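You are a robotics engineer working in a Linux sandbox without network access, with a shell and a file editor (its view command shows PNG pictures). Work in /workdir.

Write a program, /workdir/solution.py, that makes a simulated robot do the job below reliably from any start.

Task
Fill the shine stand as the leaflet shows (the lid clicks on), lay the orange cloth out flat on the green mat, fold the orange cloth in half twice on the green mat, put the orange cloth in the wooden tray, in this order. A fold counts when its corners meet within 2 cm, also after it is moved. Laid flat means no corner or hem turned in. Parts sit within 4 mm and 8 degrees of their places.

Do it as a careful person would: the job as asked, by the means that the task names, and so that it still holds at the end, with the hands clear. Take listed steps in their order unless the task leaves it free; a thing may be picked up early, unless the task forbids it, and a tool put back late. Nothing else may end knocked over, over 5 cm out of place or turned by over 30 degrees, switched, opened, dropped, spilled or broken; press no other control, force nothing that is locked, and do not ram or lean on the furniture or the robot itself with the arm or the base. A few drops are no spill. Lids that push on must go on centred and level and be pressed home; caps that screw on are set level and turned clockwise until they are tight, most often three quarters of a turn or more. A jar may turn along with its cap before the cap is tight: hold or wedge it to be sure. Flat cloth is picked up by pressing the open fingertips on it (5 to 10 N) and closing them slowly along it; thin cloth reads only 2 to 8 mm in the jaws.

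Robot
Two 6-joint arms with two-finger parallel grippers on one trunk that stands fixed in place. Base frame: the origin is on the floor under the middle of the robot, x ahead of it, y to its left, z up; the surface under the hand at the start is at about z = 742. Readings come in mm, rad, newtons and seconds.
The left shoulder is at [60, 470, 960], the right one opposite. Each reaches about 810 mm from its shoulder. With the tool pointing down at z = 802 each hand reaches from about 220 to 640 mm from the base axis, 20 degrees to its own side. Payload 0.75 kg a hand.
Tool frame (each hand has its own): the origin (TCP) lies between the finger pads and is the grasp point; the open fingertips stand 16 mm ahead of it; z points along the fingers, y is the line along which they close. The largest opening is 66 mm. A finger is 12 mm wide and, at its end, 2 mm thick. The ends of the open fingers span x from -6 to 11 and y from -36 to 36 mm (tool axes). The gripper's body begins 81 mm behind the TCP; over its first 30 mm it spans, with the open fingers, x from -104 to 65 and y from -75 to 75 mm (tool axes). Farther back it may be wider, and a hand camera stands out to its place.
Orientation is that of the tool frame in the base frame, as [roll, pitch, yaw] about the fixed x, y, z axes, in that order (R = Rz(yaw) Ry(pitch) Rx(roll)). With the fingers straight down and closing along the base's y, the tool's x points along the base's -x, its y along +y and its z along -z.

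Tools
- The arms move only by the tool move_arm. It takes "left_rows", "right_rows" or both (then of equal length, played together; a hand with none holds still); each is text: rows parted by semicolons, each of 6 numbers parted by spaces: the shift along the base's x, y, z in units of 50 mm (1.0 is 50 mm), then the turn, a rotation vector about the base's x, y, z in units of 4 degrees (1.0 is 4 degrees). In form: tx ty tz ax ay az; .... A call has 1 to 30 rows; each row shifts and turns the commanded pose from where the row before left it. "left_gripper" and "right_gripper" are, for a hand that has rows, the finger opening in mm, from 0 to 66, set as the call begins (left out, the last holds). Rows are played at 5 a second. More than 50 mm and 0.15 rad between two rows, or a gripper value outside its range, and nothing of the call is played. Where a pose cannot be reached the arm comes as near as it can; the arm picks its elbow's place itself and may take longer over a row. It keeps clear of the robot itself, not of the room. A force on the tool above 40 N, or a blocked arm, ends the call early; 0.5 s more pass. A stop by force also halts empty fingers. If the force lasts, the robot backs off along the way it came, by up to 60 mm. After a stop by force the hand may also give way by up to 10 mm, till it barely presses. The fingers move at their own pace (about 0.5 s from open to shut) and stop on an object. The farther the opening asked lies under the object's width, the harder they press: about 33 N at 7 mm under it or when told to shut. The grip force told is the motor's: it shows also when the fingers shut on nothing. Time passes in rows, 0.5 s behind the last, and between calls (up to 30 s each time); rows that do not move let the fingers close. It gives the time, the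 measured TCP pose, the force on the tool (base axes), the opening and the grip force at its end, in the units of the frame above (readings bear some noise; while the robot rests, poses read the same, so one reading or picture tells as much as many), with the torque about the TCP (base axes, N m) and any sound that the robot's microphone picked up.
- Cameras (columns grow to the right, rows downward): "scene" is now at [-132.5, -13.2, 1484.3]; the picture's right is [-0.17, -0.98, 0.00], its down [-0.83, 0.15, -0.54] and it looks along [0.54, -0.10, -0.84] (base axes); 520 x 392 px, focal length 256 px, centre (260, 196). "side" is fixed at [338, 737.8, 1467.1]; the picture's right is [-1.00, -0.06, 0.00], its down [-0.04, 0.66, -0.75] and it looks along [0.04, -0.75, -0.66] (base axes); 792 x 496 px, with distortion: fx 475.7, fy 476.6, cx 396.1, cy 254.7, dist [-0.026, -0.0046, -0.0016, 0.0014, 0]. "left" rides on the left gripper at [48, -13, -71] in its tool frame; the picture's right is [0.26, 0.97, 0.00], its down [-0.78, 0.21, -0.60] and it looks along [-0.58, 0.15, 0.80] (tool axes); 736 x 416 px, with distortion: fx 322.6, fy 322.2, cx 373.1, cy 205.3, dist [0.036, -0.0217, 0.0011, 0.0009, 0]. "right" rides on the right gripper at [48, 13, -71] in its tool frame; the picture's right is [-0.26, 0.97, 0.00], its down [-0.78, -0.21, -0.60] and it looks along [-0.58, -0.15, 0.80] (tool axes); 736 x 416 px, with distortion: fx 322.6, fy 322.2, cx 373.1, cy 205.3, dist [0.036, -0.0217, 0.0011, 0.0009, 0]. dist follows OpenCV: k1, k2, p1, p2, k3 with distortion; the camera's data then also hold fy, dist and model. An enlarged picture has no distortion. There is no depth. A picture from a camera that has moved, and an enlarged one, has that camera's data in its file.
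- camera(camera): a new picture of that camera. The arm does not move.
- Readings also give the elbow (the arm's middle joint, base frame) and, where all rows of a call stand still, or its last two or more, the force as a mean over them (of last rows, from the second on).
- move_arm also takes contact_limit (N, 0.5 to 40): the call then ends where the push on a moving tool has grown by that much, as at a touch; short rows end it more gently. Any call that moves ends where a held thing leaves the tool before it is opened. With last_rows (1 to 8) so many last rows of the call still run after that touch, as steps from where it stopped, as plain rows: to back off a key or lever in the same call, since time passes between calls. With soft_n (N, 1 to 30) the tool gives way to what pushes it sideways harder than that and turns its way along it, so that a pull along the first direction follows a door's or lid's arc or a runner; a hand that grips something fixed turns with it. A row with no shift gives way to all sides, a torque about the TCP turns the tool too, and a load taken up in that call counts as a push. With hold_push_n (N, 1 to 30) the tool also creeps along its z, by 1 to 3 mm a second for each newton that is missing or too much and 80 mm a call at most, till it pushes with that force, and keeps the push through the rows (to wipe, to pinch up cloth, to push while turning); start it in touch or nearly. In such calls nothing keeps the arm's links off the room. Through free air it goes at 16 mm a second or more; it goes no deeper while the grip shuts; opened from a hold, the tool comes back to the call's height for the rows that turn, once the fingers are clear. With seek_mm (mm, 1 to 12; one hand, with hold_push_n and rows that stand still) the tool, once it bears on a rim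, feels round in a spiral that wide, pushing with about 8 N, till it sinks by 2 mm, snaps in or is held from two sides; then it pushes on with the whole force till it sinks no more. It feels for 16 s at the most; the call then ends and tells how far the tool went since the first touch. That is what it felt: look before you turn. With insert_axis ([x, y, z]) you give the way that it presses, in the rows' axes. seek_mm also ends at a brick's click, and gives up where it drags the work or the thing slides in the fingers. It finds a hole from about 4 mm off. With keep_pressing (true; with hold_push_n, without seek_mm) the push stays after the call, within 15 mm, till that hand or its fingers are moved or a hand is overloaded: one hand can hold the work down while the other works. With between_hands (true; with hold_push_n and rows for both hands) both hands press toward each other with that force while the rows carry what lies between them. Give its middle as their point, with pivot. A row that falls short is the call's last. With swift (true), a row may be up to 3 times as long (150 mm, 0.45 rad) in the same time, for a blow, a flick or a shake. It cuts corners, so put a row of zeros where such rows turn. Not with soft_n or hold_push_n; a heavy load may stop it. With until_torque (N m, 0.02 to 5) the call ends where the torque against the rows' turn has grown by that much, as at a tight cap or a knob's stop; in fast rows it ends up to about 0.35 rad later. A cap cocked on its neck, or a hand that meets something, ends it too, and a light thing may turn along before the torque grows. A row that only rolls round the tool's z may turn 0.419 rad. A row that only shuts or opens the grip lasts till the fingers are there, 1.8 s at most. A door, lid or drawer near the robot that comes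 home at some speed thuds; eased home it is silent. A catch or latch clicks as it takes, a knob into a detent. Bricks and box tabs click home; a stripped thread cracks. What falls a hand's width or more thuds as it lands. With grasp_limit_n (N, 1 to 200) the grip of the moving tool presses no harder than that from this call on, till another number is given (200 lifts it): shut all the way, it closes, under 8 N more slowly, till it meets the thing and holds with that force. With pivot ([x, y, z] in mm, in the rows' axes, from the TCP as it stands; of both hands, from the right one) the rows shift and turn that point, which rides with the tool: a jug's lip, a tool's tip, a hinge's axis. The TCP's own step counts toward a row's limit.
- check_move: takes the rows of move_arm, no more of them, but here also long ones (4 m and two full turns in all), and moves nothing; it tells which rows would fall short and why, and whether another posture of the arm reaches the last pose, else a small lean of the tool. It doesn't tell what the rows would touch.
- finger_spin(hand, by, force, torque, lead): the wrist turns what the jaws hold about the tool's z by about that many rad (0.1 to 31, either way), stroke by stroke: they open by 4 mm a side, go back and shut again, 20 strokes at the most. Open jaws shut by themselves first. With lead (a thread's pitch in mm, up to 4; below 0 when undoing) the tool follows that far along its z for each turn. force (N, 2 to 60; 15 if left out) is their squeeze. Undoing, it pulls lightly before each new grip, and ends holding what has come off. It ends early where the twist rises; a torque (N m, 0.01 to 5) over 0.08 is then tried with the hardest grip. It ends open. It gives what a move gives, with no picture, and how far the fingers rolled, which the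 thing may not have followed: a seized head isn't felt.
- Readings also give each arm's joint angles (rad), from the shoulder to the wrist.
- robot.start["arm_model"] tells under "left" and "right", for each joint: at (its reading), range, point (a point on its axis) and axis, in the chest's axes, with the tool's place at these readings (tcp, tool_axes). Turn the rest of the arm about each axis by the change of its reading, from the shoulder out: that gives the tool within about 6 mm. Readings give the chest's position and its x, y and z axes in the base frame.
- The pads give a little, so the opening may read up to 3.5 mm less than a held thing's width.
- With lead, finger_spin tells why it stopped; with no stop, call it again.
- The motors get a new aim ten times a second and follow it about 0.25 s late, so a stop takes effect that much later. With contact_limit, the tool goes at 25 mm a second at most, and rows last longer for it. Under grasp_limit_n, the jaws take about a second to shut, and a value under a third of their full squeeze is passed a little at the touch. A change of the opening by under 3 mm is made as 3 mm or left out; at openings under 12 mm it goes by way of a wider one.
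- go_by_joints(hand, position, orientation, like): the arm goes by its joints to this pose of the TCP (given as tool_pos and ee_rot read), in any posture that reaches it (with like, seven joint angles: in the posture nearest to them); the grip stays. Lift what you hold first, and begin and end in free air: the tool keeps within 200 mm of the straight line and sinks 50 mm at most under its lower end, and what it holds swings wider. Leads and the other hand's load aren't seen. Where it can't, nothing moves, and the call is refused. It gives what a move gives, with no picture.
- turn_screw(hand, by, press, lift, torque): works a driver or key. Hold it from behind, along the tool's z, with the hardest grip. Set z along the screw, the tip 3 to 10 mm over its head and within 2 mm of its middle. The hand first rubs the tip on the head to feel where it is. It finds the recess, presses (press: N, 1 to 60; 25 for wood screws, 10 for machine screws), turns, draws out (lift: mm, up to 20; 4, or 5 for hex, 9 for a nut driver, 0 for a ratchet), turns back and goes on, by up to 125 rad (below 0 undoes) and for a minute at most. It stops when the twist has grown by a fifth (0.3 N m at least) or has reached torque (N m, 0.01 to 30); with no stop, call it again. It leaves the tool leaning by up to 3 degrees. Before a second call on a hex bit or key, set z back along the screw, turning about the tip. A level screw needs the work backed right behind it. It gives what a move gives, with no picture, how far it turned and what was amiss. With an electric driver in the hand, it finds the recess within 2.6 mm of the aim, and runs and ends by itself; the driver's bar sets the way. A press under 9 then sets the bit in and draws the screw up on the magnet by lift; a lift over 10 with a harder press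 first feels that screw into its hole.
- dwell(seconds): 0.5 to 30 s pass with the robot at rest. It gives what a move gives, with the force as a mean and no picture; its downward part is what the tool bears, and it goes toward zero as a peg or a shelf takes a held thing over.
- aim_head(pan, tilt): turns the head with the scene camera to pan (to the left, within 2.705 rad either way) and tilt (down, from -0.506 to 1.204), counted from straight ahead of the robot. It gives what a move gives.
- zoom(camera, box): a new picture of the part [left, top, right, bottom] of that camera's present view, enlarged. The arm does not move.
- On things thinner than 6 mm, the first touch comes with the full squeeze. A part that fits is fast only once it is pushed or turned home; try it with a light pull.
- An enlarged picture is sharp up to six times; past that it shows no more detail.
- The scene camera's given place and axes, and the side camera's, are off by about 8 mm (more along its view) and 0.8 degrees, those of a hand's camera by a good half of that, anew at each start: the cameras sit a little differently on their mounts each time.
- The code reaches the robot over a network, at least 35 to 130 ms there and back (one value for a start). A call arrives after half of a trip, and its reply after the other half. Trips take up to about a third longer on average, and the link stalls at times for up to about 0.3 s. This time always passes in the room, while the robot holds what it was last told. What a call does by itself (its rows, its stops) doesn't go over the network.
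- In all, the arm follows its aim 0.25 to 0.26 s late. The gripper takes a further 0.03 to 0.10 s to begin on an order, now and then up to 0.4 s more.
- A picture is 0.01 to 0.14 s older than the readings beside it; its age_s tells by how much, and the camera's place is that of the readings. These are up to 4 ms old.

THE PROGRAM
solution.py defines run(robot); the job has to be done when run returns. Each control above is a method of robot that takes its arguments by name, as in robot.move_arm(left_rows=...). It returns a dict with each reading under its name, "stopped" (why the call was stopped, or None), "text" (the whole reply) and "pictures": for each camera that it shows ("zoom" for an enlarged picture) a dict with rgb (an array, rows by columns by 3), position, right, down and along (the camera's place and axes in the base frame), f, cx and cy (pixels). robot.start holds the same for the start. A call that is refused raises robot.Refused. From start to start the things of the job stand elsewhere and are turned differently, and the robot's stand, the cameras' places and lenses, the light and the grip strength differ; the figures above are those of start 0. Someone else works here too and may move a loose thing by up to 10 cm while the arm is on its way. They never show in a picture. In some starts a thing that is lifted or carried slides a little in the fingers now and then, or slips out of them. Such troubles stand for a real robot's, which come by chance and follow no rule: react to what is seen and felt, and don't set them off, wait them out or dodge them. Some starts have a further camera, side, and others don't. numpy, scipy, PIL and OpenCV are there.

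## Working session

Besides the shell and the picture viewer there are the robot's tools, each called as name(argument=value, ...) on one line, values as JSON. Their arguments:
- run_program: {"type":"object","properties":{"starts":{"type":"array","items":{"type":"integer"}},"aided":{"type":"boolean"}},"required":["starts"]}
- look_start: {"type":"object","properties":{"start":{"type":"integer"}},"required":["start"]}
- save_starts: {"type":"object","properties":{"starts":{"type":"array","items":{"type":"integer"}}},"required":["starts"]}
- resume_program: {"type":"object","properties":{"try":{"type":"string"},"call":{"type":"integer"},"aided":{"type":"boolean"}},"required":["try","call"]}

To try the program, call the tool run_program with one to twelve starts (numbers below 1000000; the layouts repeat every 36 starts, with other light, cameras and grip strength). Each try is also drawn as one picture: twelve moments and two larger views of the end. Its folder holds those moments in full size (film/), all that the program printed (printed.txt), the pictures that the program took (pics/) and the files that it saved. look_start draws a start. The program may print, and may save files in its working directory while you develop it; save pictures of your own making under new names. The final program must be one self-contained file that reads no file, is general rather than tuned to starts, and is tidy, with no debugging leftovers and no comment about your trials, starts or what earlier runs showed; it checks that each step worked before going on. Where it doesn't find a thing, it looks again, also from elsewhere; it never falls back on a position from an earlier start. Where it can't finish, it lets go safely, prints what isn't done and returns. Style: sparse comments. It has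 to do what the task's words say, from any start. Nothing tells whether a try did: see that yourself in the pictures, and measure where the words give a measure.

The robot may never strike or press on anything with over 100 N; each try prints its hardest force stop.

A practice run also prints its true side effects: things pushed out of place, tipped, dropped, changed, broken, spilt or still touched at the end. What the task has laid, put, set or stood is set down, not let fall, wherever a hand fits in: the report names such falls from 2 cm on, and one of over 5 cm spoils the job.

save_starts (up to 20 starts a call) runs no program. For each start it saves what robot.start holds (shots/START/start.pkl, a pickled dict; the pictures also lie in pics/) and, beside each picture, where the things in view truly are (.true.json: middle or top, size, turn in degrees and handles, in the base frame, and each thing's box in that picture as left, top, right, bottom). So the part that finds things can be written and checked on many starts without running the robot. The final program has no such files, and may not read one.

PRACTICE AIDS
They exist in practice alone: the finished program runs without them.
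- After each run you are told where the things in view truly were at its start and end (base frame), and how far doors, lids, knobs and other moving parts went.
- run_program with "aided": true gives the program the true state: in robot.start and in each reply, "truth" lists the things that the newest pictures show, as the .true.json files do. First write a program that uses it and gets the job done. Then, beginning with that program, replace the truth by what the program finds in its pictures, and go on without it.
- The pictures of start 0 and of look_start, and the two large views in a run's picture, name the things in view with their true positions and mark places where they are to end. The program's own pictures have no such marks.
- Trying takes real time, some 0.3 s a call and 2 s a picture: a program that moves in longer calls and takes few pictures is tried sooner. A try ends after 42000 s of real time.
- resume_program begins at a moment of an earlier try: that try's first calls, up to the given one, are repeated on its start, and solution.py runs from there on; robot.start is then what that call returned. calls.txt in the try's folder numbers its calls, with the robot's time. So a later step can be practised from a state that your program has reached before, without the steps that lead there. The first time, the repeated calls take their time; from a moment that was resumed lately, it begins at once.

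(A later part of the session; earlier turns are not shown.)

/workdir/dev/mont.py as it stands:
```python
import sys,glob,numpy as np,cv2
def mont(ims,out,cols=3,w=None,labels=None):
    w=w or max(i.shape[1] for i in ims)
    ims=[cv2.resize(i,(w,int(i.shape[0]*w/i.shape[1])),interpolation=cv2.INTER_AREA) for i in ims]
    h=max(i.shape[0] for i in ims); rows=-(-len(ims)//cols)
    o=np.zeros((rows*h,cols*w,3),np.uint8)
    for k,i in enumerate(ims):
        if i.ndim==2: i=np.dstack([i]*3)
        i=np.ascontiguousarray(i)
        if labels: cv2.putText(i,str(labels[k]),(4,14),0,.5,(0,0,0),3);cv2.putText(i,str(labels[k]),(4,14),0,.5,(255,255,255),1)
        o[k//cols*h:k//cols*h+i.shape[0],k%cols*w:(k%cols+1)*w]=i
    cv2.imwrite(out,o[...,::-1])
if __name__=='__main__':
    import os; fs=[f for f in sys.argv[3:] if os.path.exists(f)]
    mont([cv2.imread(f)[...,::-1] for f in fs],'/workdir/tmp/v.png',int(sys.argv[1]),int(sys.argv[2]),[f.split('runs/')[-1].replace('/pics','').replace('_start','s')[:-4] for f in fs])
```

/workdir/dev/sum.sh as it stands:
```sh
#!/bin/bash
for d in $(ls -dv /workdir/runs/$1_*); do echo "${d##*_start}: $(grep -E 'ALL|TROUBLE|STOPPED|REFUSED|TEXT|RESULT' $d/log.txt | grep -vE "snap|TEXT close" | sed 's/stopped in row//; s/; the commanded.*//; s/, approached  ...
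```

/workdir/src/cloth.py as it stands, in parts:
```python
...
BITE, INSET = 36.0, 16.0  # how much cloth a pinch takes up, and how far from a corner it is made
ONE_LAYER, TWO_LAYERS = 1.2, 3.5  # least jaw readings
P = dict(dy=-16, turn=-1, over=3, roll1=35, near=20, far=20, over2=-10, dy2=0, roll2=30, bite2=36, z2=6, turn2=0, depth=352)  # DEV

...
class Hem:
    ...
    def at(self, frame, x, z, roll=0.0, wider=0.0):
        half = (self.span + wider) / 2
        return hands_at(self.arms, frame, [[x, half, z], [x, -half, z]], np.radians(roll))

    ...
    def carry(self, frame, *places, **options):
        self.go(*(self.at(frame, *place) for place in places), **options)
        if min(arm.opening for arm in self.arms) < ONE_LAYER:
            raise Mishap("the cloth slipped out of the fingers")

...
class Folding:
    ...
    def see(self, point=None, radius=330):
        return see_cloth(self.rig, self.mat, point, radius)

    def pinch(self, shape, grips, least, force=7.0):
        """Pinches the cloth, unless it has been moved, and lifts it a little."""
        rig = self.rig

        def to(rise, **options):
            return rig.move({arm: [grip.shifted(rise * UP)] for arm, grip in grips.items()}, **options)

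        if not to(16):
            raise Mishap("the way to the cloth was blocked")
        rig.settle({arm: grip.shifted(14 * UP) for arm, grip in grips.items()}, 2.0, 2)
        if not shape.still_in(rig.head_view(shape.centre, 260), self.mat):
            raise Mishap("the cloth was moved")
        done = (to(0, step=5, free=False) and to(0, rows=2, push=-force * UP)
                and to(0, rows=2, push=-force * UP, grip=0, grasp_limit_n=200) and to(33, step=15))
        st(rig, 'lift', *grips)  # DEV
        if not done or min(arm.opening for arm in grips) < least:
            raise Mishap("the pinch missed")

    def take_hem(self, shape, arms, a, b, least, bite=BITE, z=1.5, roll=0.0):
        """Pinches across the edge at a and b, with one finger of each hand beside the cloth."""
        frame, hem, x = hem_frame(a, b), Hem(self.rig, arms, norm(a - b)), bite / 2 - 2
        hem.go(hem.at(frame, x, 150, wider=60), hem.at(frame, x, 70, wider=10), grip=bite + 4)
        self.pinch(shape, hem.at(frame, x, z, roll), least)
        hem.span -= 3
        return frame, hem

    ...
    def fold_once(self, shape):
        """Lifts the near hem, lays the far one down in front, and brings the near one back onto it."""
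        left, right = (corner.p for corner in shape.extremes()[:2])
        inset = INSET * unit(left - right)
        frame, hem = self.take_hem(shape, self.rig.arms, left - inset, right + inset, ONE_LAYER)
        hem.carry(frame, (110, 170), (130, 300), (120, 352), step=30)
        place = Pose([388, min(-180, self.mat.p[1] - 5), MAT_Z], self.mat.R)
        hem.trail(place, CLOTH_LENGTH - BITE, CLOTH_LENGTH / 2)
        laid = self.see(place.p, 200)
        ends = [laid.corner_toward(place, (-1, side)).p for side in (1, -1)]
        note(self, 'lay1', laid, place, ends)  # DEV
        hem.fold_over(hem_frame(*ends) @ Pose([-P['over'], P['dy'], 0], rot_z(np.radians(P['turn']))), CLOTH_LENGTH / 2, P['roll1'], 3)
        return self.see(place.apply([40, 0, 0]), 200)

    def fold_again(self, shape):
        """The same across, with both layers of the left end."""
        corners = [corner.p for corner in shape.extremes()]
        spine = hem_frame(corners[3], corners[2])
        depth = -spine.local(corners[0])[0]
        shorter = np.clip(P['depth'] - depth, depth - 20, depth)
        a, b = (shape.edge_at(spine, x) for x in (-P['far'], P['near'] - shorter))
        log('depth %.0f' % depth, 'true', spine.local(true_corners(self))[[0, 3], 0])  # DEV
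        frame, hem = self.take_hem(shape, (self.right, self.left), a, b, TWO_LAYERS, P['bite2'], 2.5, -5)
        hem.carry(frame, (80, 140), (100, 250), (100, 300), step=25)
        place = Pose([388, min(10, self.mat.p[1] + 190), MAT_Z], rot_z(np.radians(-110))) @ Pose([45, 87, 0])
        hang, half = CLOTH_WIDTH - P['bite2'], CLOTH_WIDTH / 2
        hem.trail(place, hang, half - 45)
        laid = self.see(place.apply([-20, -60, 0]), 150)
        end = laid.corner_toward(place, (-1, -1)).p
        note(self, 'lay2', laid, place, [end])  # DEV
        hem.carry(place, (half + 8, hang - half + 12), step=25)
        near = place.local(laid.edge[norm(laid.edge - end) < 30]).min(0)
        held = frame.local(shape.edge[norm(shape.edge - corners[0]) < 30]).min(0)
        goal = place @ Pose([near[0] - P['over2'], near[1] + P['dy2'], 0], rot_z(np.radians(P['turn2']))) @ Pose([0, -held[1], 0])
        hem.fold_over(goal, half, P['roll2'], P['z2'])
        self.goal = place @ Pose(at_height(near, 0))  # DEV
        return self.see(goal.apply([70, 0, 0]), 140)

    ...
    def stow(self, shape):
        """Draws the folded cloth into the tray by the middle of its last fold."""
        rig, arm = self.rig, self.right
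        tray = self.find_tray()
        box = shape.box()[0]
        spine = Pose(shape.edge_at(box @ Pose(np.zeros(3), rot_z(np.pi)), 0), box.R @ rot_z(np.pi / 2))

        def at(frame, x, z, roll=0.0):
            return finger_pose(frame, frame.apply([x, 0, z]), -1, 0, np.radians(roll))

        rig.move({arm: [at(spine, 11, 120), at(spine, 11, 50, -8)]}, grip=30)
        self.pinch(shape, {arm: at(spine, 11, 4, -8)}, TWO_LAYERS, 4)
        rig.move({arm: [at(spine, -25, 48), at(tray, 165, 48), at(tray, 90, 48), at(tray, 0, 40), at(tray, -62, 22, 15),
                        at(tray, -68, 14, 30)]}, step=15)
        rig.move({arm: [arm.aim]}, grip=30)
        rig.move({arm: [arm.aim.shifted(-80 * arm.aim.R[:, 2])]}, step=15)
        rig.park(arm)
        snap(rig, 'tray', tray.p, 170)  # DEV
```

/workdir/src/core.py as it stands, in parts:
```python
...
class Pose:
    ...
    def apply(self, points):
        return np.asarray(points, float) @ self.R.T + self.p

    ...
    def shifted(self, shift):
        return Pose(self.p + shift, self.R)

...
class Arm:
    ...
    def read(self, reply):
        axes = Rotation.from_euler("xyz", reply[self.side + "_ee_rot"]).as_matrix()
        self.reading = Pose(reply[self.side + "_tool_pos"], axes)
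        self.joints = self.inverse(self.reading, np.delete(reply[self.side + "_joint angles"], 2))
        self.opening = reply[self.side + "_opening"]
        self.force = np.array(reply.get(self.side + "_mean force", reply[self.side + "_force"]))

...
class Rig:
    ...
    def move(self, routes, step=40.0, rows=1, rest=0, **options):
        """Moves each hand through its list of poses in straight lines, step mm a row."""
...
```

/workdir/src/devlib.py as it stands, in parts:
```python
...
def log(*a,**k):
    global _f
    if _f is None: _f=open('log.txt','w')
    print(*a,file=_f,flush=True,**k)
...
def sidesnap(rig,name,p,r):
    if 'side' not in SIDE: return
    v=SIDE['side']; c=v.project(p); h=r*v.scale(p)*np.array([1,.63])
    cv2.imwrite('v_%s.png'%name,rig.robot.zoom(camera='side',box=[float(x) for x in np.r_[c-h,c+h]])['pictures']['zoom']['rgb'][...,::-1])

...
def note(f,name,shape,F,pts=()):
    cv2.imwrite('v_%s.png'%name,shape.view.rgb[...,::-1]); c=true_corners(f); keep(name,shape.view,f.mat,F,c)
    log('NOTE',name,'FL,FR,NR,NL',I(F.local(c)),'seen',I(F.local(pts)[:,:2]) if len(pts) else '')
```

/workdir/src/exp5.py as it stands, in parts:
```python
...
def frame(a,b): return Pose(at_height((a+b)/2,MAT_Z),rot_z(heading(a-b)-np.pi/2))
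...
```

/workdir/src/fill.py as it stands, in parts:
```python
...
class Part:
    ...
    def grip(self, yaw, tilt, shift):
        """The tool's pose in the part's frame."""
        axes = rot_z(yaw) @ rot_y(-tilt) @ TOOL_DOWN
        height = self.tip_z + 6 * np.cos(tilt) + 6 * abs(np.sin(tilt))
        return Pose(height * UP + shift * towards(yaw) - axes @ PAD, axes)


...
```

```bash
cd /workdir; for n in 1 2 3 4 6 9 12 16; do echo == $n; sed -n '/state fold1/,$p' runs/036_start$n/log.txt | grep -E "depth|lift|NOTE lay2" | sed -E 's/ -?[0-9.]+ -?[0-9.]+ -?[0-9.]+ F-?[0-9]+ -?[0-9]+ -?[0-9]+//g; s/FL,FR,NR,NL//' | cut -c1-110 | tr '\n' '|'; echo; done; grep -h "NOTE lay1" runs/036_*/log.txt | sed 's/NOTE lay1 FL,FR,NR,NL//'; python3 dev/mont.py 4 450 runs/036_start{1,2,3,6,8,11,12,16}/v_fold1.png
```

```text
== 1
depth 177 true [-177.4 -176.2]|lift 49 r o9.0 l o2.5|depth 163 true [-173.4 -181.3]|lift 62 r o3.6 l o3.6|NOTE lay2  [[99,-86,178],[-25,-79,3],[-18,-93,11],[96,-84,192]] seen [[-20,-88]]|lift 82 r o3.6|
== 2
depth 181 true [-181.3 -173.8]|lift 52 r o2.5 l o4.5|depth 175 true [-177.9 -179. ]|lift 65 r o8.8 l o5.0|NOTE lay2  [[104,-84,155],[-42,-70,3],[-30,-95,15],[100,-86,158]] seen [[-25,-86]]|lift 86 r o3.3|lift 99 r o3.3|lift 111 r o3.1|
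== 3
depth 178 true [-178.4 -180.7]|lift 52 r o9.9 l o3.0|depth 171 true [-178. -176.]|lift 65 r o5.1 l o3.0|depth 169 true [-174.1 -171.9]|lift 77 r o4.8 l o2.7|
== 4
depth 171 true [-175.7 -181.2]|lift 51 r o2.0 l o2.7|depth 172 true [-166.4 -174.3]|lift 64 r o3.4 l o2.7|depth 174 true [-165.8 -172.7]|lift 77 r o3.2 l o2.4|
== 6
depth 178 true [-179.1 -179.7]|lift 50 r o3.0 l o3.0|depth 173 true [-176.8 -170.4]|lift 62 r o3.0 l o2.4|depth 162 true [-164.8 -162.9]|lift 75 r o3.2 l o3.0|
== 9
depth 178 true [-178.1 -174.9]|lift 51 r o7.9 l o2.9|depth 172 true [-176.4 -177.2]|lift 64 r o2.4 l o2.9|depth 176 true [-182.4 -182.4]|lift 77 r o3.5 l o9.5|NOTE lay2  [[99,-83,147],[-52,-56,2],[-37,-90,11],[94,-85,169]] seen [[-38,-85]]|lift 98 r o3.0|lift 112 r o3.2|lift 126 r o7.1|
== 12
depth 179 true [-178.7 -173.8]|lift 51 r o2.1 l o2.6|depth 168 true [-178.7 -182.6]|lift 64 r o2.2 l o3.0|depth 175 true [-179.4 -181.1]|lift 75 r o2.2 l o3.8|
== 16
depth 175 true [-175.1 -170.3]|lift 52 r o3.9 l o3.9|NOTE lay2  [[110,-84,156],[-39,-79,3],[-29,-99,11],[109,-78,162]] seen [[-26,-94]]|lift 72 r o2.9|lift 86 r o3.1|lift 99 r o6.2|
 [[-49,170,1],[-52,-122,1],[182,-141,148],[188,146,143]] seen [[-49,171],[-52,-122]]
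 [[-46,154,1],[-38,-138,1],[179,-142,144],[187,143,148]] seen [[-46,154],[-38,-137]]
 [[-53,158,1],[-42,-136,1],[181,-140,149],[185,145,140]] seen [[-53,158],[-43,-135]]
 [[-52,167,1],[-47,-124,1],[182,-136,148],[186,142,140]] seen [[-52,168],[-47,-124]]
 [[-41,161,1],[-41,-130,1],[181,-141,150],[189,142,145]] seen [[-41,162],[-42,-129]]
 [[-50,172,1],[-58,-120,1],[181,-138,151],[186,143,143]] seen [[-50,172],[-58,-120]]
 [[-57,165,1],[-58,-127,1],[183,-144,148],[187,145,141]] seen [[-57,165],[-58,-126]]
 [[-58,162,1],[-54,-128,1],[182,-144,147],[188,146,141]] seen [[-58,162],[-53,-128]]
 [[-29,171,8],[-42,-120,13],[182,-144,149],[188,146,143]] seen [[-26,170],[-35,-123]]
 [[-44,171,1],[-53,-120,1],[181,-140,149],[188,145,144]] seen [[-44,172],[-52,-120]]
```

View /workdir/tmp/v.png

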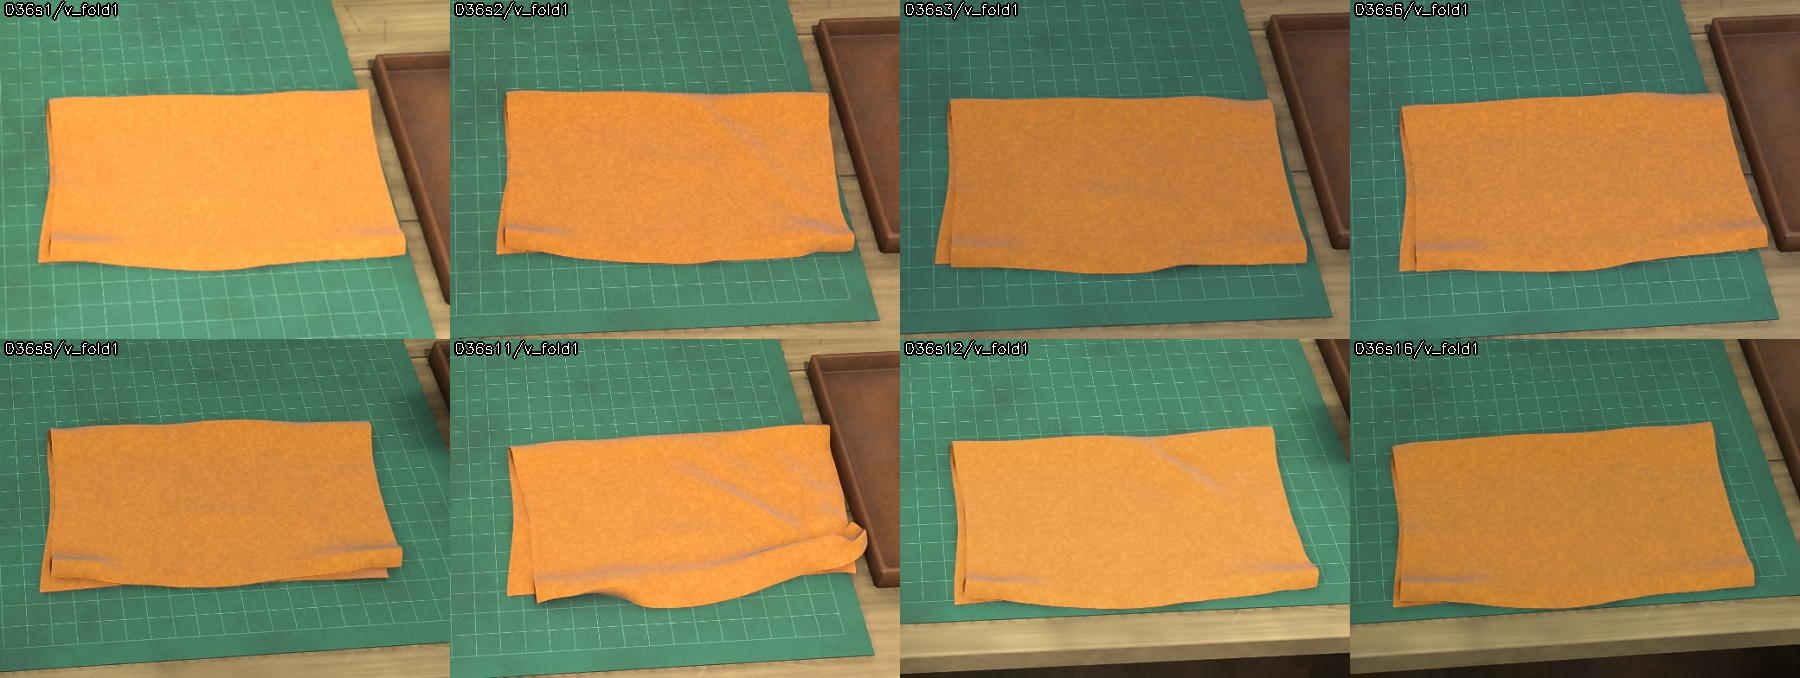

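```bash
cd /workdir && python3 - <<'EOF'
p='/workdir/src/cloth.py'; s=open(p).read()
s=s.replace("1.2, 3.5  #","1.2, 1.2  #").replace("depth=352)","depth=352, sweep=0, roll=-5, force=7, rows=2, o3=30, roll3=-8, force3=4, sweep3=0)")
s=s.replace("def pinch(self, shape, grips, least, force=7.0):","def pinch(self, shape, grips, least, force=7.0, sweep=0.0):")
s=s.replace('''        def to(rise, **options):
            return rig.move({arm: [grip.shifted(rise * UP)] for''','''        def to(rise, shift=0.0, **options):
            return rig.move({arm: [grip.shifted(rise * UP + shift)] for''')
s=s.replace("and to(0, rows=2, push=-force * UP, grip=0, grasp_limit_n=200) and to(33, step=15))","and to(0, sweep, rows=2, push=-force * UP, grip=0, grasp_limit_n=200) and to(33, sweep, step=15))")
s=s.replace("z=1.5, roll=0.0):\n        \"\"\"Pinches across","z=1.5, roll=0.0, sweep=0.0):\n        \"\"\"Pinches across").replace("hem.at(frame, x, z, roll), least)","hem.at(frame, x, z, roll), least, sweep=sweep * frame.R[:, 0])")
s=s.replace("""P['bite2'], 2.5, -5)
""","""P['bite2'], 2.5, P['roll'], P['sweep'])
        hem.carry(frame, (50, 75), step=20, rest=2)
        log('RESULT grip r%.1f l%.1f' % (self.right.opening, self.left.opening)); note(self, 'up', self.see(frame.apply([40, 0, 30]), 140), frame)  # DEV
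        sidesnap(self.rig, 'side', frame.apply([40, 0, 40]), 130)  # DEV
""")
s=s.replace("place = Pose([388, min(-180, self.mat.p[1] - 5), MAT_Z], self.mat.R)","place = Pose([392, min(-170, self.mat.p[1] - 5), MAT_Z], self.mat.R)")
s=s.replace("""        rig.move({arm: [at(spine, 11, 120), at(spine, 11, 50, -8)]}, grip=30)
        self.pinch(shape, {arm: at(spine, 11, 4, -8)}, TWO_LAYERS, 4)
""","""        x = P['o3'] / 2 - 4
        rig.move({arm: [at(spine, x, 120), at(spine, x, 50, P['roll3'])]}, grip=P['o3'])
        self.pinch(shape, {arm: at(spine, x, 4, P['roll3'])}, TWO_LAYERS, P['force3'], P['sweep3'] * spine.R[:, 0])
""")
open(p,'w').write(s)
p='/workdir/solution.py'; s=open(p).read()
import re
s=re.sub(r"P.update\(.*\n","P.update({2:{},3:dict(sweep=20,sweep3=14),4:dict(sweep=20,dy=-13,sweep3=14),6:dict(roll=-2),9:dict(sweep=20,roll=-3,dy=-13),10:{}}.get(n,{}))\n",s)
open(p,'w').write(s)
EOF
```

```text
(no output)
```

run_program(starts=[2,3,4,6,9,10], aided=true)

```text
start 2: the program ran to its end; ended at 134 s after 81 calls; force stops 0; side effects: none; picture: runs/037_start2/film.png
truly, at the start (base frame, mm): small wax tin middle [346.0, 220.0, 754.0], turned -91.0 degrees; white lotion bottle middle [277.0, 337.0, 775.0], turned 16.0 degrees; red shine brush middle [412.0, 205.0, 755.0], turned -93.0 degrees; dauber middle [405.0, 330.0, 797.0], turned -90.0 degrees; blue tin lid middle [487.0, 374.0, 745.0], turned 3.0 degrees; orange cloth middle [465.0, -57.0, 753.0], its own corners [[538.0, 55.0, 744.0], [622.0, -76.0, 743.0], [438.0, -206.0, 743.0], [276.0, 5.0, 743.0]], 52% lying open; green mat top [495.0, -100.0, 742.0], turned -90.0 degrees; wooden tray top [465.0, -450.0, 745.0], turned -90.0 degrees; steel shank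 middle [355.0, 450.0, 762.0], turned 0.0 degrees; cork filler middle [460.0, 450.0, 762.0], turned 0.0 degrees
truly, at the end (base frame, mm): small wax tin middle [346.0, 220.0, 754.0], turned -91.0 degrees; white lotion bottle middle [277.0, 337.0, 775.0], turned 16.0 degrees; red shine brush middle [412.0, 205.0, 755.0], turned -93.0 degrees; dauber middle [405.0, 330.0, 797.0], turned -90.0 degrees; blue tin lid middle [487.0, 374.0, 745.0], turned 3.0 degrees; orange cloth middle [468.0, -470.0, 750.0], its own corners [[376.0, -425.0, 749.0], [445.0, -364.0, 746.0], [369.0, -387.0, 751.0], [376.0, -415.0, 749.0]], 32% lying open; green mat top [495.0, -100.0, 742.0], turned -90.0 degrees; wooden tray top [465.0, -450.0, 745.0], turned -90.0 degrees; steel shank middle [355.0, 450.0, 762.0], turned 0.0 degrees; pale heel lift middle [355.0, 541.0, 763.0], turned -90.0 degrees; dark heel lift middle [355.0, 636.0, 763.0], turned -90.0 degrees; cork filler middle [460.0, 450.0, 762.0], turned 0.0 degrees; dark heel lift middle [460.0, 541.0, 763.0], turned -90.0 degrees; wooden tray middle [465.0, -450.0, 753.0], turned -90.0 degrees; pale heel lift middle [460.0, 636.0, 763.0], turned -90.0 degrees; steel toe plate middle [566.0, 538.0, 761.0], turned -90.0 degrees

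start 3: the program ran to its end; ended at 146 s after 81 calls; force stops 0; side effects: none; picture: runs/037_start3/film.png
truly, at the start (base frame, mm): small wax tin middle [305.0, 183.0, 754.0], turned 148.0 degrees; white lotion bottle middle [502.0, 366.0, 775.0], turned 154.0 degrees; red shine brush middle [406.0, 233.0, 755.0], turned -81.0 degrees; dauber middle [405.0, 330.0, 797.0], turned -90.0 degrees; blue tin lid middle [332.0, 305.0, 745.0], turned -2.0 degrees; orange cloth middle [461.0, -102.0, 753.0], its own corners [[550.0, -2.0, 744.0], [613.0, -147.0, 743.0], [410.0, -242.0, 743.0], [287.0, -8.0, 743.0]], 52% lying open; green mat top [495.0, -100.0, 742.0], turned -90.0 degrees; wooden tray top [465.0, -450.0, 745.0], turned -90.0 degrees; steel shank middle [355.0, 450.0, 762.0], turned 0.0 degrees; cork filler middle [460.0, 450.0, 762.0], turned 0.0 degrees; pale heel lift middle [355.0, 541.0, 763.0], turned -90.0 degrees; dark heel lift middle [460.0, 541.0, 763.0], turned -90.0 degrees
truly, at the end (base frame, mm): small wax tin middle [305.0, 183.0, 754.0], turned 148.0 degrees; white lotion bottle middle [502.0, 366.0, 775.0], turned 154.0 degrees; red shine brush middle [406.0, 233.0, 755.0], turned -81.0 degrees; dauber middle [405.0, 330.0, 797.0], turned -90.0 degrees; blue tin lid middle [332.0, 305.0, 745.0], turned -2.0 degrees; orange cloth middle [458.0, -467.0, 752.0], its own corners [[376.0, -406.0, 755.0], [404.0, -380.0, 748.0], [369.0, -385.0, 748.0], [365.0, -413.0, 747.0]], 28% lying open; green mat top [495.0, -100.0, 742.0], turned -90.0 degrees; wooden tray top [465.0, -450.0, 745.0], turned -90.0 degrees; steel shank middle [355.0, 450.0, 762.0], turned 0.0 degrees; pale heel lift middle [355.0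, 541.0, 763.0], turned -90.0 degrees; dark heel lift middle [355.0, 636.0, 763.0], turned -90.0 degrees; cork filler middle [460.0, 450.0, 762.0], turned 0.0 degrees; dark heel lift middle [460.0, 541.0, 763.0], turned -90.0 degrees; wooden tray middle [465.0, -450.0, 753.0], turned -90.0 degrees; pale heel lift middle [460.0, 636.0, 763.0], turned -90.0 degrees; steel toe plate middle [566.0, 538.0, 761.0], turned -90.0 degrees

start 4: the program ran to its end; ended at 145 s after 83 calls; force stops 0; side effects: none; picture: runs/037_start4/film.png
truly, at the start (base frame, mm): small wax tin middle [480.0, 358.0, 754.0], turned 55.0 degrees; white lotion bottle middle [297.0, 305.0, 775.0], turned -129.0 degrees; red shine brush middle [370.0, 193.0, 755.0], turned 87.0 degrees; dauber middle [405.0, 330.0, 797.0], turned -90.0 degrees; blue tin lid middle [298.0, 380.0, 745.0], turned 7.0 degrees; orange cloth middle [519.0, -73.0, 753.0], its own corners [[587.0, 42.0, 745.0], [676.0, -89.0, 743.0], [500.0, -219.0, 743.0], [331.0, -14.0, 743.0]], 52% lying open; green mat top [495.0, -100.0, 742.0], turned -90.0 degrees; wooden tray top [465.0, -450.0, 745.0], turned -90.0 degrees; cork filler middle [460.0, 450.0, 762.0], turned 0.0 degrees; steel shank middle [355.0, 450.0, 762.0], turned 0.0 degrees; dark heel lift middle [460.0, 541.0, 763.0], turned -90.0 degrees; pale heel lift middle [355.0, 541.0, 763.0], turned -90.0 degrees; steel toe plate middle [566.0, 538.0, 761.0], turned -90.0 degrees
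truly, at the end (base frame, mm): small wax tin middle [480.0, 358.0, 754.0], turned 55.0 degrees; white lotion bottle middle [297.0, 305.0, 775.0], turned -129.0 degrees; red shine brush middle [370.0, 193.0, 755.0], turned 87.0 degrees; dauber middle [405.0, 330.0, 797.0], turned -90.0 degrees; blue tin lid middle [298.0, 380.0, 745.0], turned 7.0 degrees; orange cloth middle [470.0, -465.0, 752.0], its own corners [[494.0, -494.0, 750.0], [438.0, -368.0, 748.0], [369.0, -387.0, 754.0], [386.0, -404.0, 747.0]], 30% lying open; green mat top [495.0, -100.0, 742.0], turned -90.0 degrees; wooden tray top [465.0, -450.0, 745.0], turned -90.0 degrees; steel shank middle [355.0, 450.0, 762.0], turned 0.0 degrees; pale heel lift middle [355.0, 541.0, 763.0], turned -90.0 degrees; dark heel lift middle [355.0, 636.0, 763.0], turned -90.0 degrees; cork filler middle [460.0, 450.0, 762.0], turned 0.0 degrees; dark heel lift middle [460.0, 541.0, 763.0], turned -90.0 degrees; wooden tray middle [465.0, -450.0, 753.0], turned -90.0 degrees; pale heel lift middle [460.0, 636.0, 763.0], turned -90.0 degrees; steel toe plate middle [566.0, 538.0, 761.0], turned -90.0 degrees

start 6: the program ran to its end; ended at 132 s after 77 calls; force stops 0; side effects: none; picture: runs/037_start6/film.png
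truly, at the start (base frame, mm): small wax tin middle [318.0, 138.0, 756.0], turned -92.0 degrees; white lotion bottle middle [314.0, 367.0, 775.0], turned -25.0 degrees; red shine brush middle [323.0, 255.0, 755.0], turned 140.0 degrees; dauber middle [405.0, 330.0, 797.0], turned -90.0 degrees; blue tin lid middle [543.0, 363.0, 745.0], turned -177.0 degrees; orange cloth middle [486.0, -140.0, 753.0], its own corners [[595.0, -63.0, 744.0], [622.0, -219.0, 743.0], [403.0, -266.0, 743.0], [335.0, -11.0, 743.0]], 52% lying open; green mat top [495.0, -100.0, 742.0], turned -90.0 degrees; wooden tray top [465.0, -450.0, 745.0], turned -90.0 degrees; steel shank middle [355.0, 450.0, 762.0], turned 0.0 degrees; cork filler middle [460.0, 450.0, 762.0], turned 0.0 degrees
truly, at the end (base frame, mm): small wax tin middle [318.0, 138.0, 756.0], turned -92.0 degrees; white lotion bottle middle [314.0, 367.0, 775.0], turned -25.0 degrees; red shine brush middle [323.0, 255.0, 755.0], turned 140.0 degrees; dauber middle [405.0, 330.0, 797.0], turned -90.0 degrees; blue tin lid middle [543.0, 363.0, 745.0], turned -177.0 degrees; orange cloth middle [464.0, -468.0, 749.0], its own corners [[375.0, -406.0, 748.0], [405.0, -378.0, 747.0], [372.0, -391.0, 747.0], [395.0, -417.0, 753.0]], 29% lying open; green mat top [495.0, -100.0, 742.0], turned -90.0 degrees; wooden tray top [465.0, -450.0, 745.0], turned -90.0 degrees; steel shank middle [355.0, 450.0, 762.0], turned 0.0 degrees; pale heel lift middle [355.0, 541.0, 763.0], turned -90.0 degrees; cork filler middle [460.0, 450.0, 762.0], turned 0.0 degrees; dark heel lift middle [355.0, 636.0, 763.0], turned -90.0 degrees; dark heel lift middle [460.0, 541.0, 763.0], turned -90.0 degrees; wooden tray middle [465.0,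 -450.0, 753.0], turned -90.0 degrees; pale heel lift middle [460.0, 636.0, 763.0], turned -90.0 degrees; steel toe plate middle [566.0, 538.0, 761.0], turned -90.0 degrees

start 9: the program ran to its end; ended at 139 s after 81 calls; force stops 0; side effects: none; picture: runs/037_start9/film.png
truly, at the start (base frame, mm): small wax tin middle [344.0, 170.0, 754.0], turned -172.0 degrees; white lotion bottle middle [506.0, 380.0, 775.0], turned -176.0 degrees; red shine brush middle [409.0, 196.0, 755.0], turned -93.0 degrees; dauber middle [405.0, 330.0, 797.0], turned -90.0 degrees; blue tin lid middle [342.0, 270.0, 745.0], turned 82.0 degrees; orange cloth middle [488.0, -37.0, 753.0], its own corners [[560.0, 77.0, 744.0], [645.0, -59.0, 743.0], [465.0, -181.0, 743.0], [301.0, 25.0, 743.0]], 52% lying open; green mat top [495.0, -100.0, 742.0], turned -90.0 degrees; wooden tray top [465.0, -450.0, 745.0], turned -90.0 degrees; steel shank middle [355.0, 450.0, 762.0], turned 0.0 degrees; wooden tray middle [465.0, -450.0, 753.0], turned -90.0 degrees; cork filler middle [460.0, 450.0, 762.0], turned 0.0 degrees
truly, at the end (base frame, mm): small wax tin middle [344.0, 170.0, 754.0], turned -172.0 degrees; white lotion bottle middle [506.0, 380.0, 775.0], turned -176.0 degrees; red shine brush middle [409.0, 196.0, 755.0], turned -93.0 degrees; dauber middle [405.0, 330.0, 797.0], turned -90.0 degrees; blue tin lid middle [342.0, 270.0, 745.0], turned 82.0 degrees; orange cloth middle [464.0, -461.0, 750.0], its own corners [[376.0, -403.0, 750.0], [392.0, -380.0, 749.0], [373.0, -383.0, 752.0], [378.0, -403.0, 752.0]], 28% lying open; green mat top [495.0, -100.0, 742.0], turned -90.0 degrees; wooden tray top [465.0, -450.0, 745.0], turned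 -90.0 degrees; steel shank middle [355.0, 450.0, 762.0], turned 0.0 degrees; pale heel lift middle [355.0, 541.0, 763.0], turned -90.0 degrees; cork filler middle [460.0, 450.0, 762.0], turned 0.0 degrees; dark heel lift middle [355.0, 636.0, 763.0], turned -90.0 degrees; dark heel lift middle [460.0, 541.0, 763.0], turned -90.0 degrees; wooden tray middle [465.0, -450.0, 753.0], turned -90.0 degrees; pale heel lift middle [460.0, 636.0, 763.0], turned -90.0 degrees; steel toe plate middle [566.0, 538.0, 761.0], turned -90.0 degrees

start 10: the program ran to its end; ended at 147 s after 79 calls; force stops 0; side effects: none; picture: runs/037_start10/film.png
truly, at the start (base frame, mm): small wax tin middle [313.0, 166.0, 754.0], turned 143.0 degrees; white lotion bottle middle [367.0, 384.0, 775.0], turned 167.0 degrees; red shine brush middle [405.0, 229.0, 755.0], turned -80.0 degrees; dauber middle [405.0, 330.0, 797.0], turned -90.0 degrees; blue tin lid middle [320.0, 289.0, 745.0], turned -137.0 degrees; orange cloth middle [512.0, -76.0, 753.0], its own corners [[587.0, 34.0, 743.0], [668.0, -104.0, 743.0], [482.0, -224.0, 743.0], [328.0, -9.0, 745.0]], 52% lying open; green mat top [495.0, -100.0, 742.0], turned -90.0 degrees; wooden tray top [465.0, -450.0, 745.0], turned -90.0 degrees; steel shank middle [355.0, 450.0, 762.0], turned 0.0 degrees; cork filler middle [460.0, 450.0, 762.0], turned 0.0 degrees
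truly, at the end (base frame, mm): small wax tin middle [313.0, 166.0, 754.0], turned 143.0 degrees; white lotion bottle middle [367.0, 384.0, 775.0], turned 167.0 degrees; red shine brush middle [405.0, 229.0, 755.0], turned -80.0 degrees; dauber middle [405.0, 330.0, 797.0], turned -90.0 degrees; blue tin lid middle [320.0, 289.0, 745.0], turned -137.0 degrees; orange cloth middle [467.0, -447.0, 749.0], its own corners [[394.0, -364.0, 756.0], [409.0, -365.0, 747.0], [380.0, -371.0, 754.0], [367.0, -401.0, 746.0]], 31% lying open; green mat top [495.0, -100.0, 742.0], turned -90.0 degrees; wooden tray top [465.0, -450.0, 745.0], turned -90.0 degrees; steel shank middle [355.0, 450.0, 762.0], turned 0.0 degrees; pale heel lift middle [355.0, 541.0, 763.0], turned -90.0 degrees; dark heel lift middle [355.0, 636.0, 763.0], turned -90.0 degrees; cork filler middle [460.0, 450.0, 762.0], turned 0.0 degrees; dark heel lift middle [460.0, 541.0, 763.0], turned -90.0 degrees; wooden tray middle [465.0, -450.0, 753.0], turned -90.0 degrees; pale heel lift middle [460.0, 636.0, 763.0], turned -90.0 degrees; steel toe plate middle [566.0, 538.0, 761.0], turned -90.0 degrees
```

```bash
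cd /workdir && dev/sum.sh 037 100 | sed 's/RESULT //g'; grep -h -E "NOTE (up|lay2)" runs/037_start{2,3,4,6,9,10}/log.txt | sed 's/NOTE//; s/FL,FR,NR,NL//';  python3 dev/mont.py 4 450 runs/037_start{2,3,4,6,9,10}/v_up.png runs/037_start{2,3,4,6,9,10}/v_side.png
```

```text
2: flat 0.99|f1 xy 11 3d 11 [[4, -10, 2], [-5, -8, 1]]|grip r7.3 l2.5|f2 xy 95 3d 96 [[27,3,4],[-37,73,1],[0,-6,9],[18,3,4]]|tray xy 92 3d 92| 
3: flat 0.99|f1 xy 18 3d 18 [[1, -18, 1], [3, -13, 3]]|grip r3.6 l3.0|f2 xy 43 3d 43 [[18,5,11],[-5,32,3],[1,-5,6],[18,-4,8]]|tray xy 51 3d 51| 
4: flat 0.99|f1 xy 11 3d 11 [[4, -10, 2], [-4, -9, 0]]|grip r3.7 l7.8|f2 xy 164 3d 164 [[101,129,6],[-26,72,3],[2,-3,6],[13,13,3]]|tray xy 165 3d 165| 
6: flat 0.98|f1 xy 15 3d 15 [[2, -8, 2], [-1, -15, 0]]|grip r3.8 l2.4|f2 xy 42 3d 42 [[14,0,4],[-18,28,1],[2,-9,4],[17,14,8]]|tray xy 41 3d 41| 
9: flat 0.99|f1 xy 11 3d 11 [[6, -8, 2], [-2, -10, 0]]|grip r10.0 l4.6|f2 xy 23 3d 23 [[17,-1,6],[-1,14,3],[7,-7,8],[16,2,9]]|tray xy 28 3d 28| 
10: flat 1.0|f1 xy 17 3d 18 [[2, -17, 4], [-3, -12, 0]]|grip r2.9 l2.5|f2 xy 33 3d 33 [[2,10,13],[3,24,3],[12,-7,2],[22,-3,3]]|tray xy 55 3d 55| 
 up  [[45,-86,81],[274,-73,1],[274,-91,1],[48,-78,93]] seen 
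 lay2  [[101,-90,155],[-62,-36,1],[-21,-110,10],[100,-83,178]] seen [[-24,-106]]
 up  [[48,-70,91],[291,-68,1],[298,-76,1],[43,-83,94]] seen 
 lay2  [[104,-75,173],[-52,-41,3],[-45,-76,9],[97,-89,174]] seen [[-47,-74]]
 up  [[48,-82,71],[281,-84,1],[289,-91,1],[46,-77,88]] seen 
 lay2  [[69,36,57],[-74,-25,3],[-42,-98,7],[103,-78,167]] seen [[-42,-96]]
 up  [[45,-85,78],[271,-79,1],[281,-83,1],[47,-66,79]] seen 
 lay2  [[103,-84,160],[-41,-75,1],[-20,-107,10],[103,-65,165]] seen [[-20,-103]]
 up  [[47,-81,82],[281,-77,1],[291,-78,1],[46,-80,85]] seen 
 lay2  [[110,-84,162],[-29,-84,3],[-20,-102,11],[108,-83,165]] seen [[-17,-97]]
 up  [[46,-74,83],[270,-68,1],[285,-70,1],[42,-76,81]] seen 
 lay2  [[104,-76,166],[-50,-47,4],[-41,-75,12],[101,-79,161]] seen [[-38,-71]]
```

View /workdir/tmp/v.png

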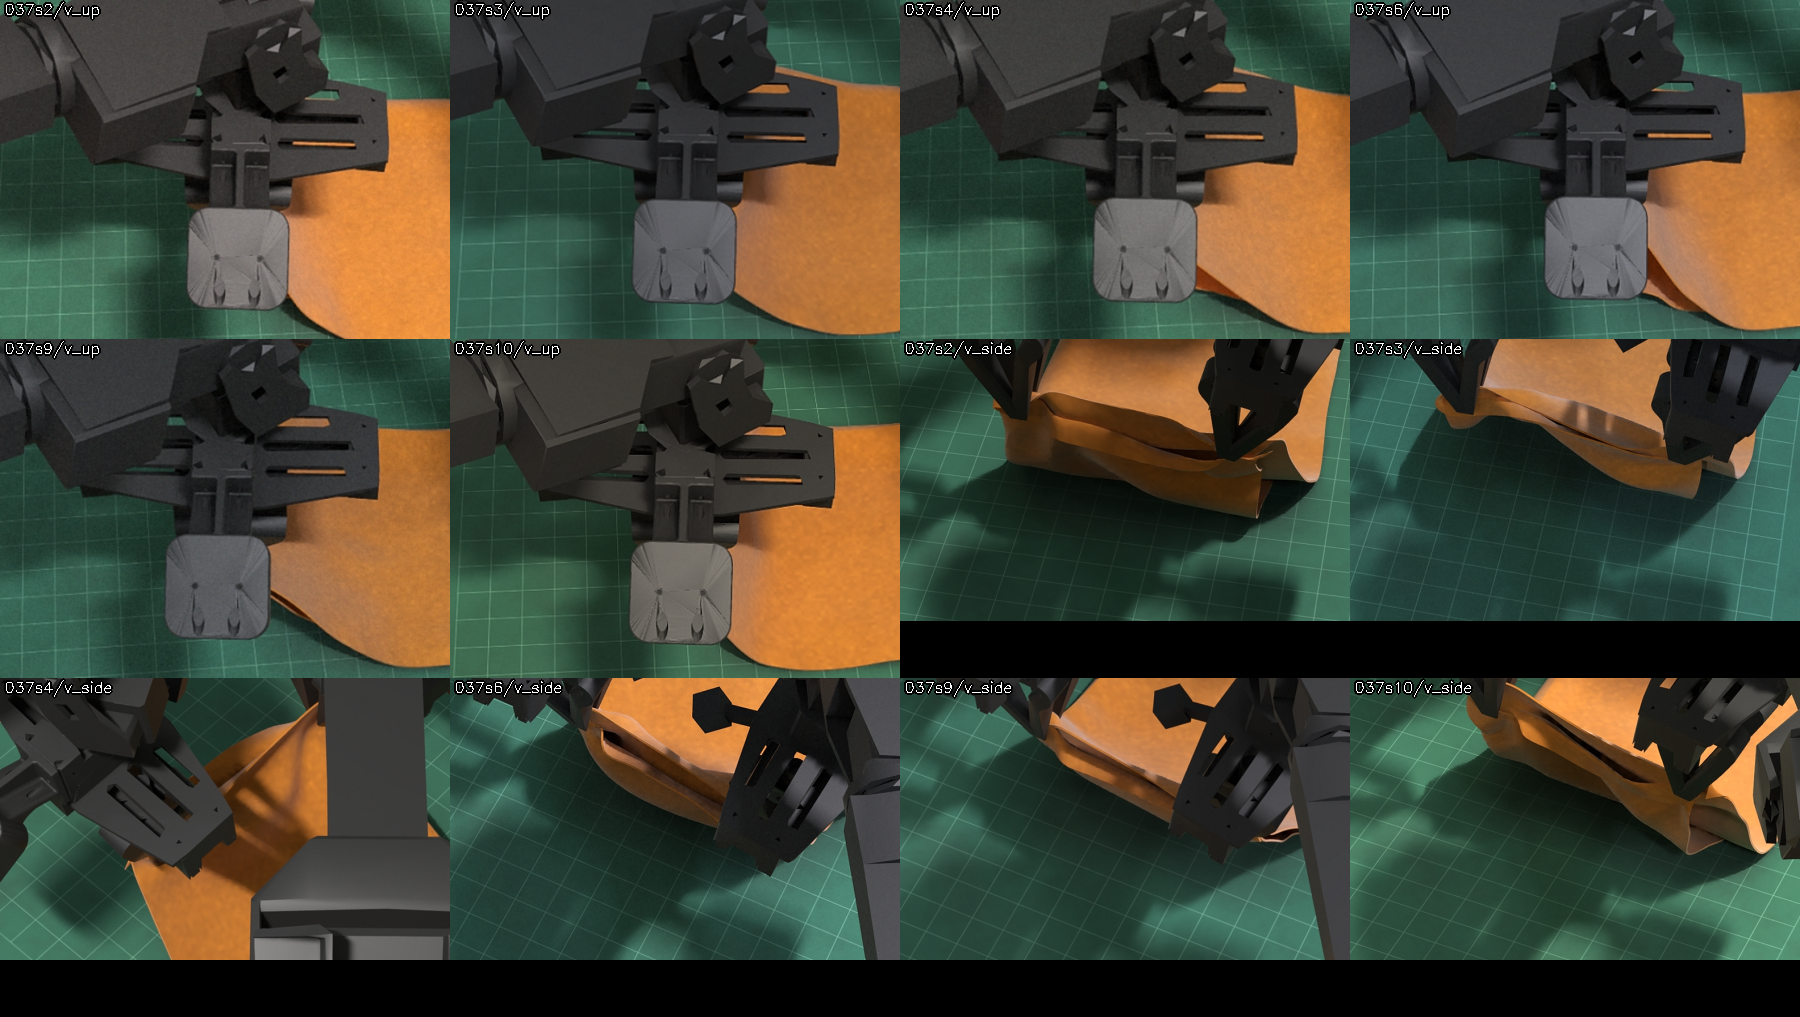

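```bash
cd /workdir; python3 dev/mont.py 4 450 runs/037_start{2,3,6,9}/v_lay2.png runs/037_start{2,3,6,9}/v_fold2.png
```

```text
(no output)
```

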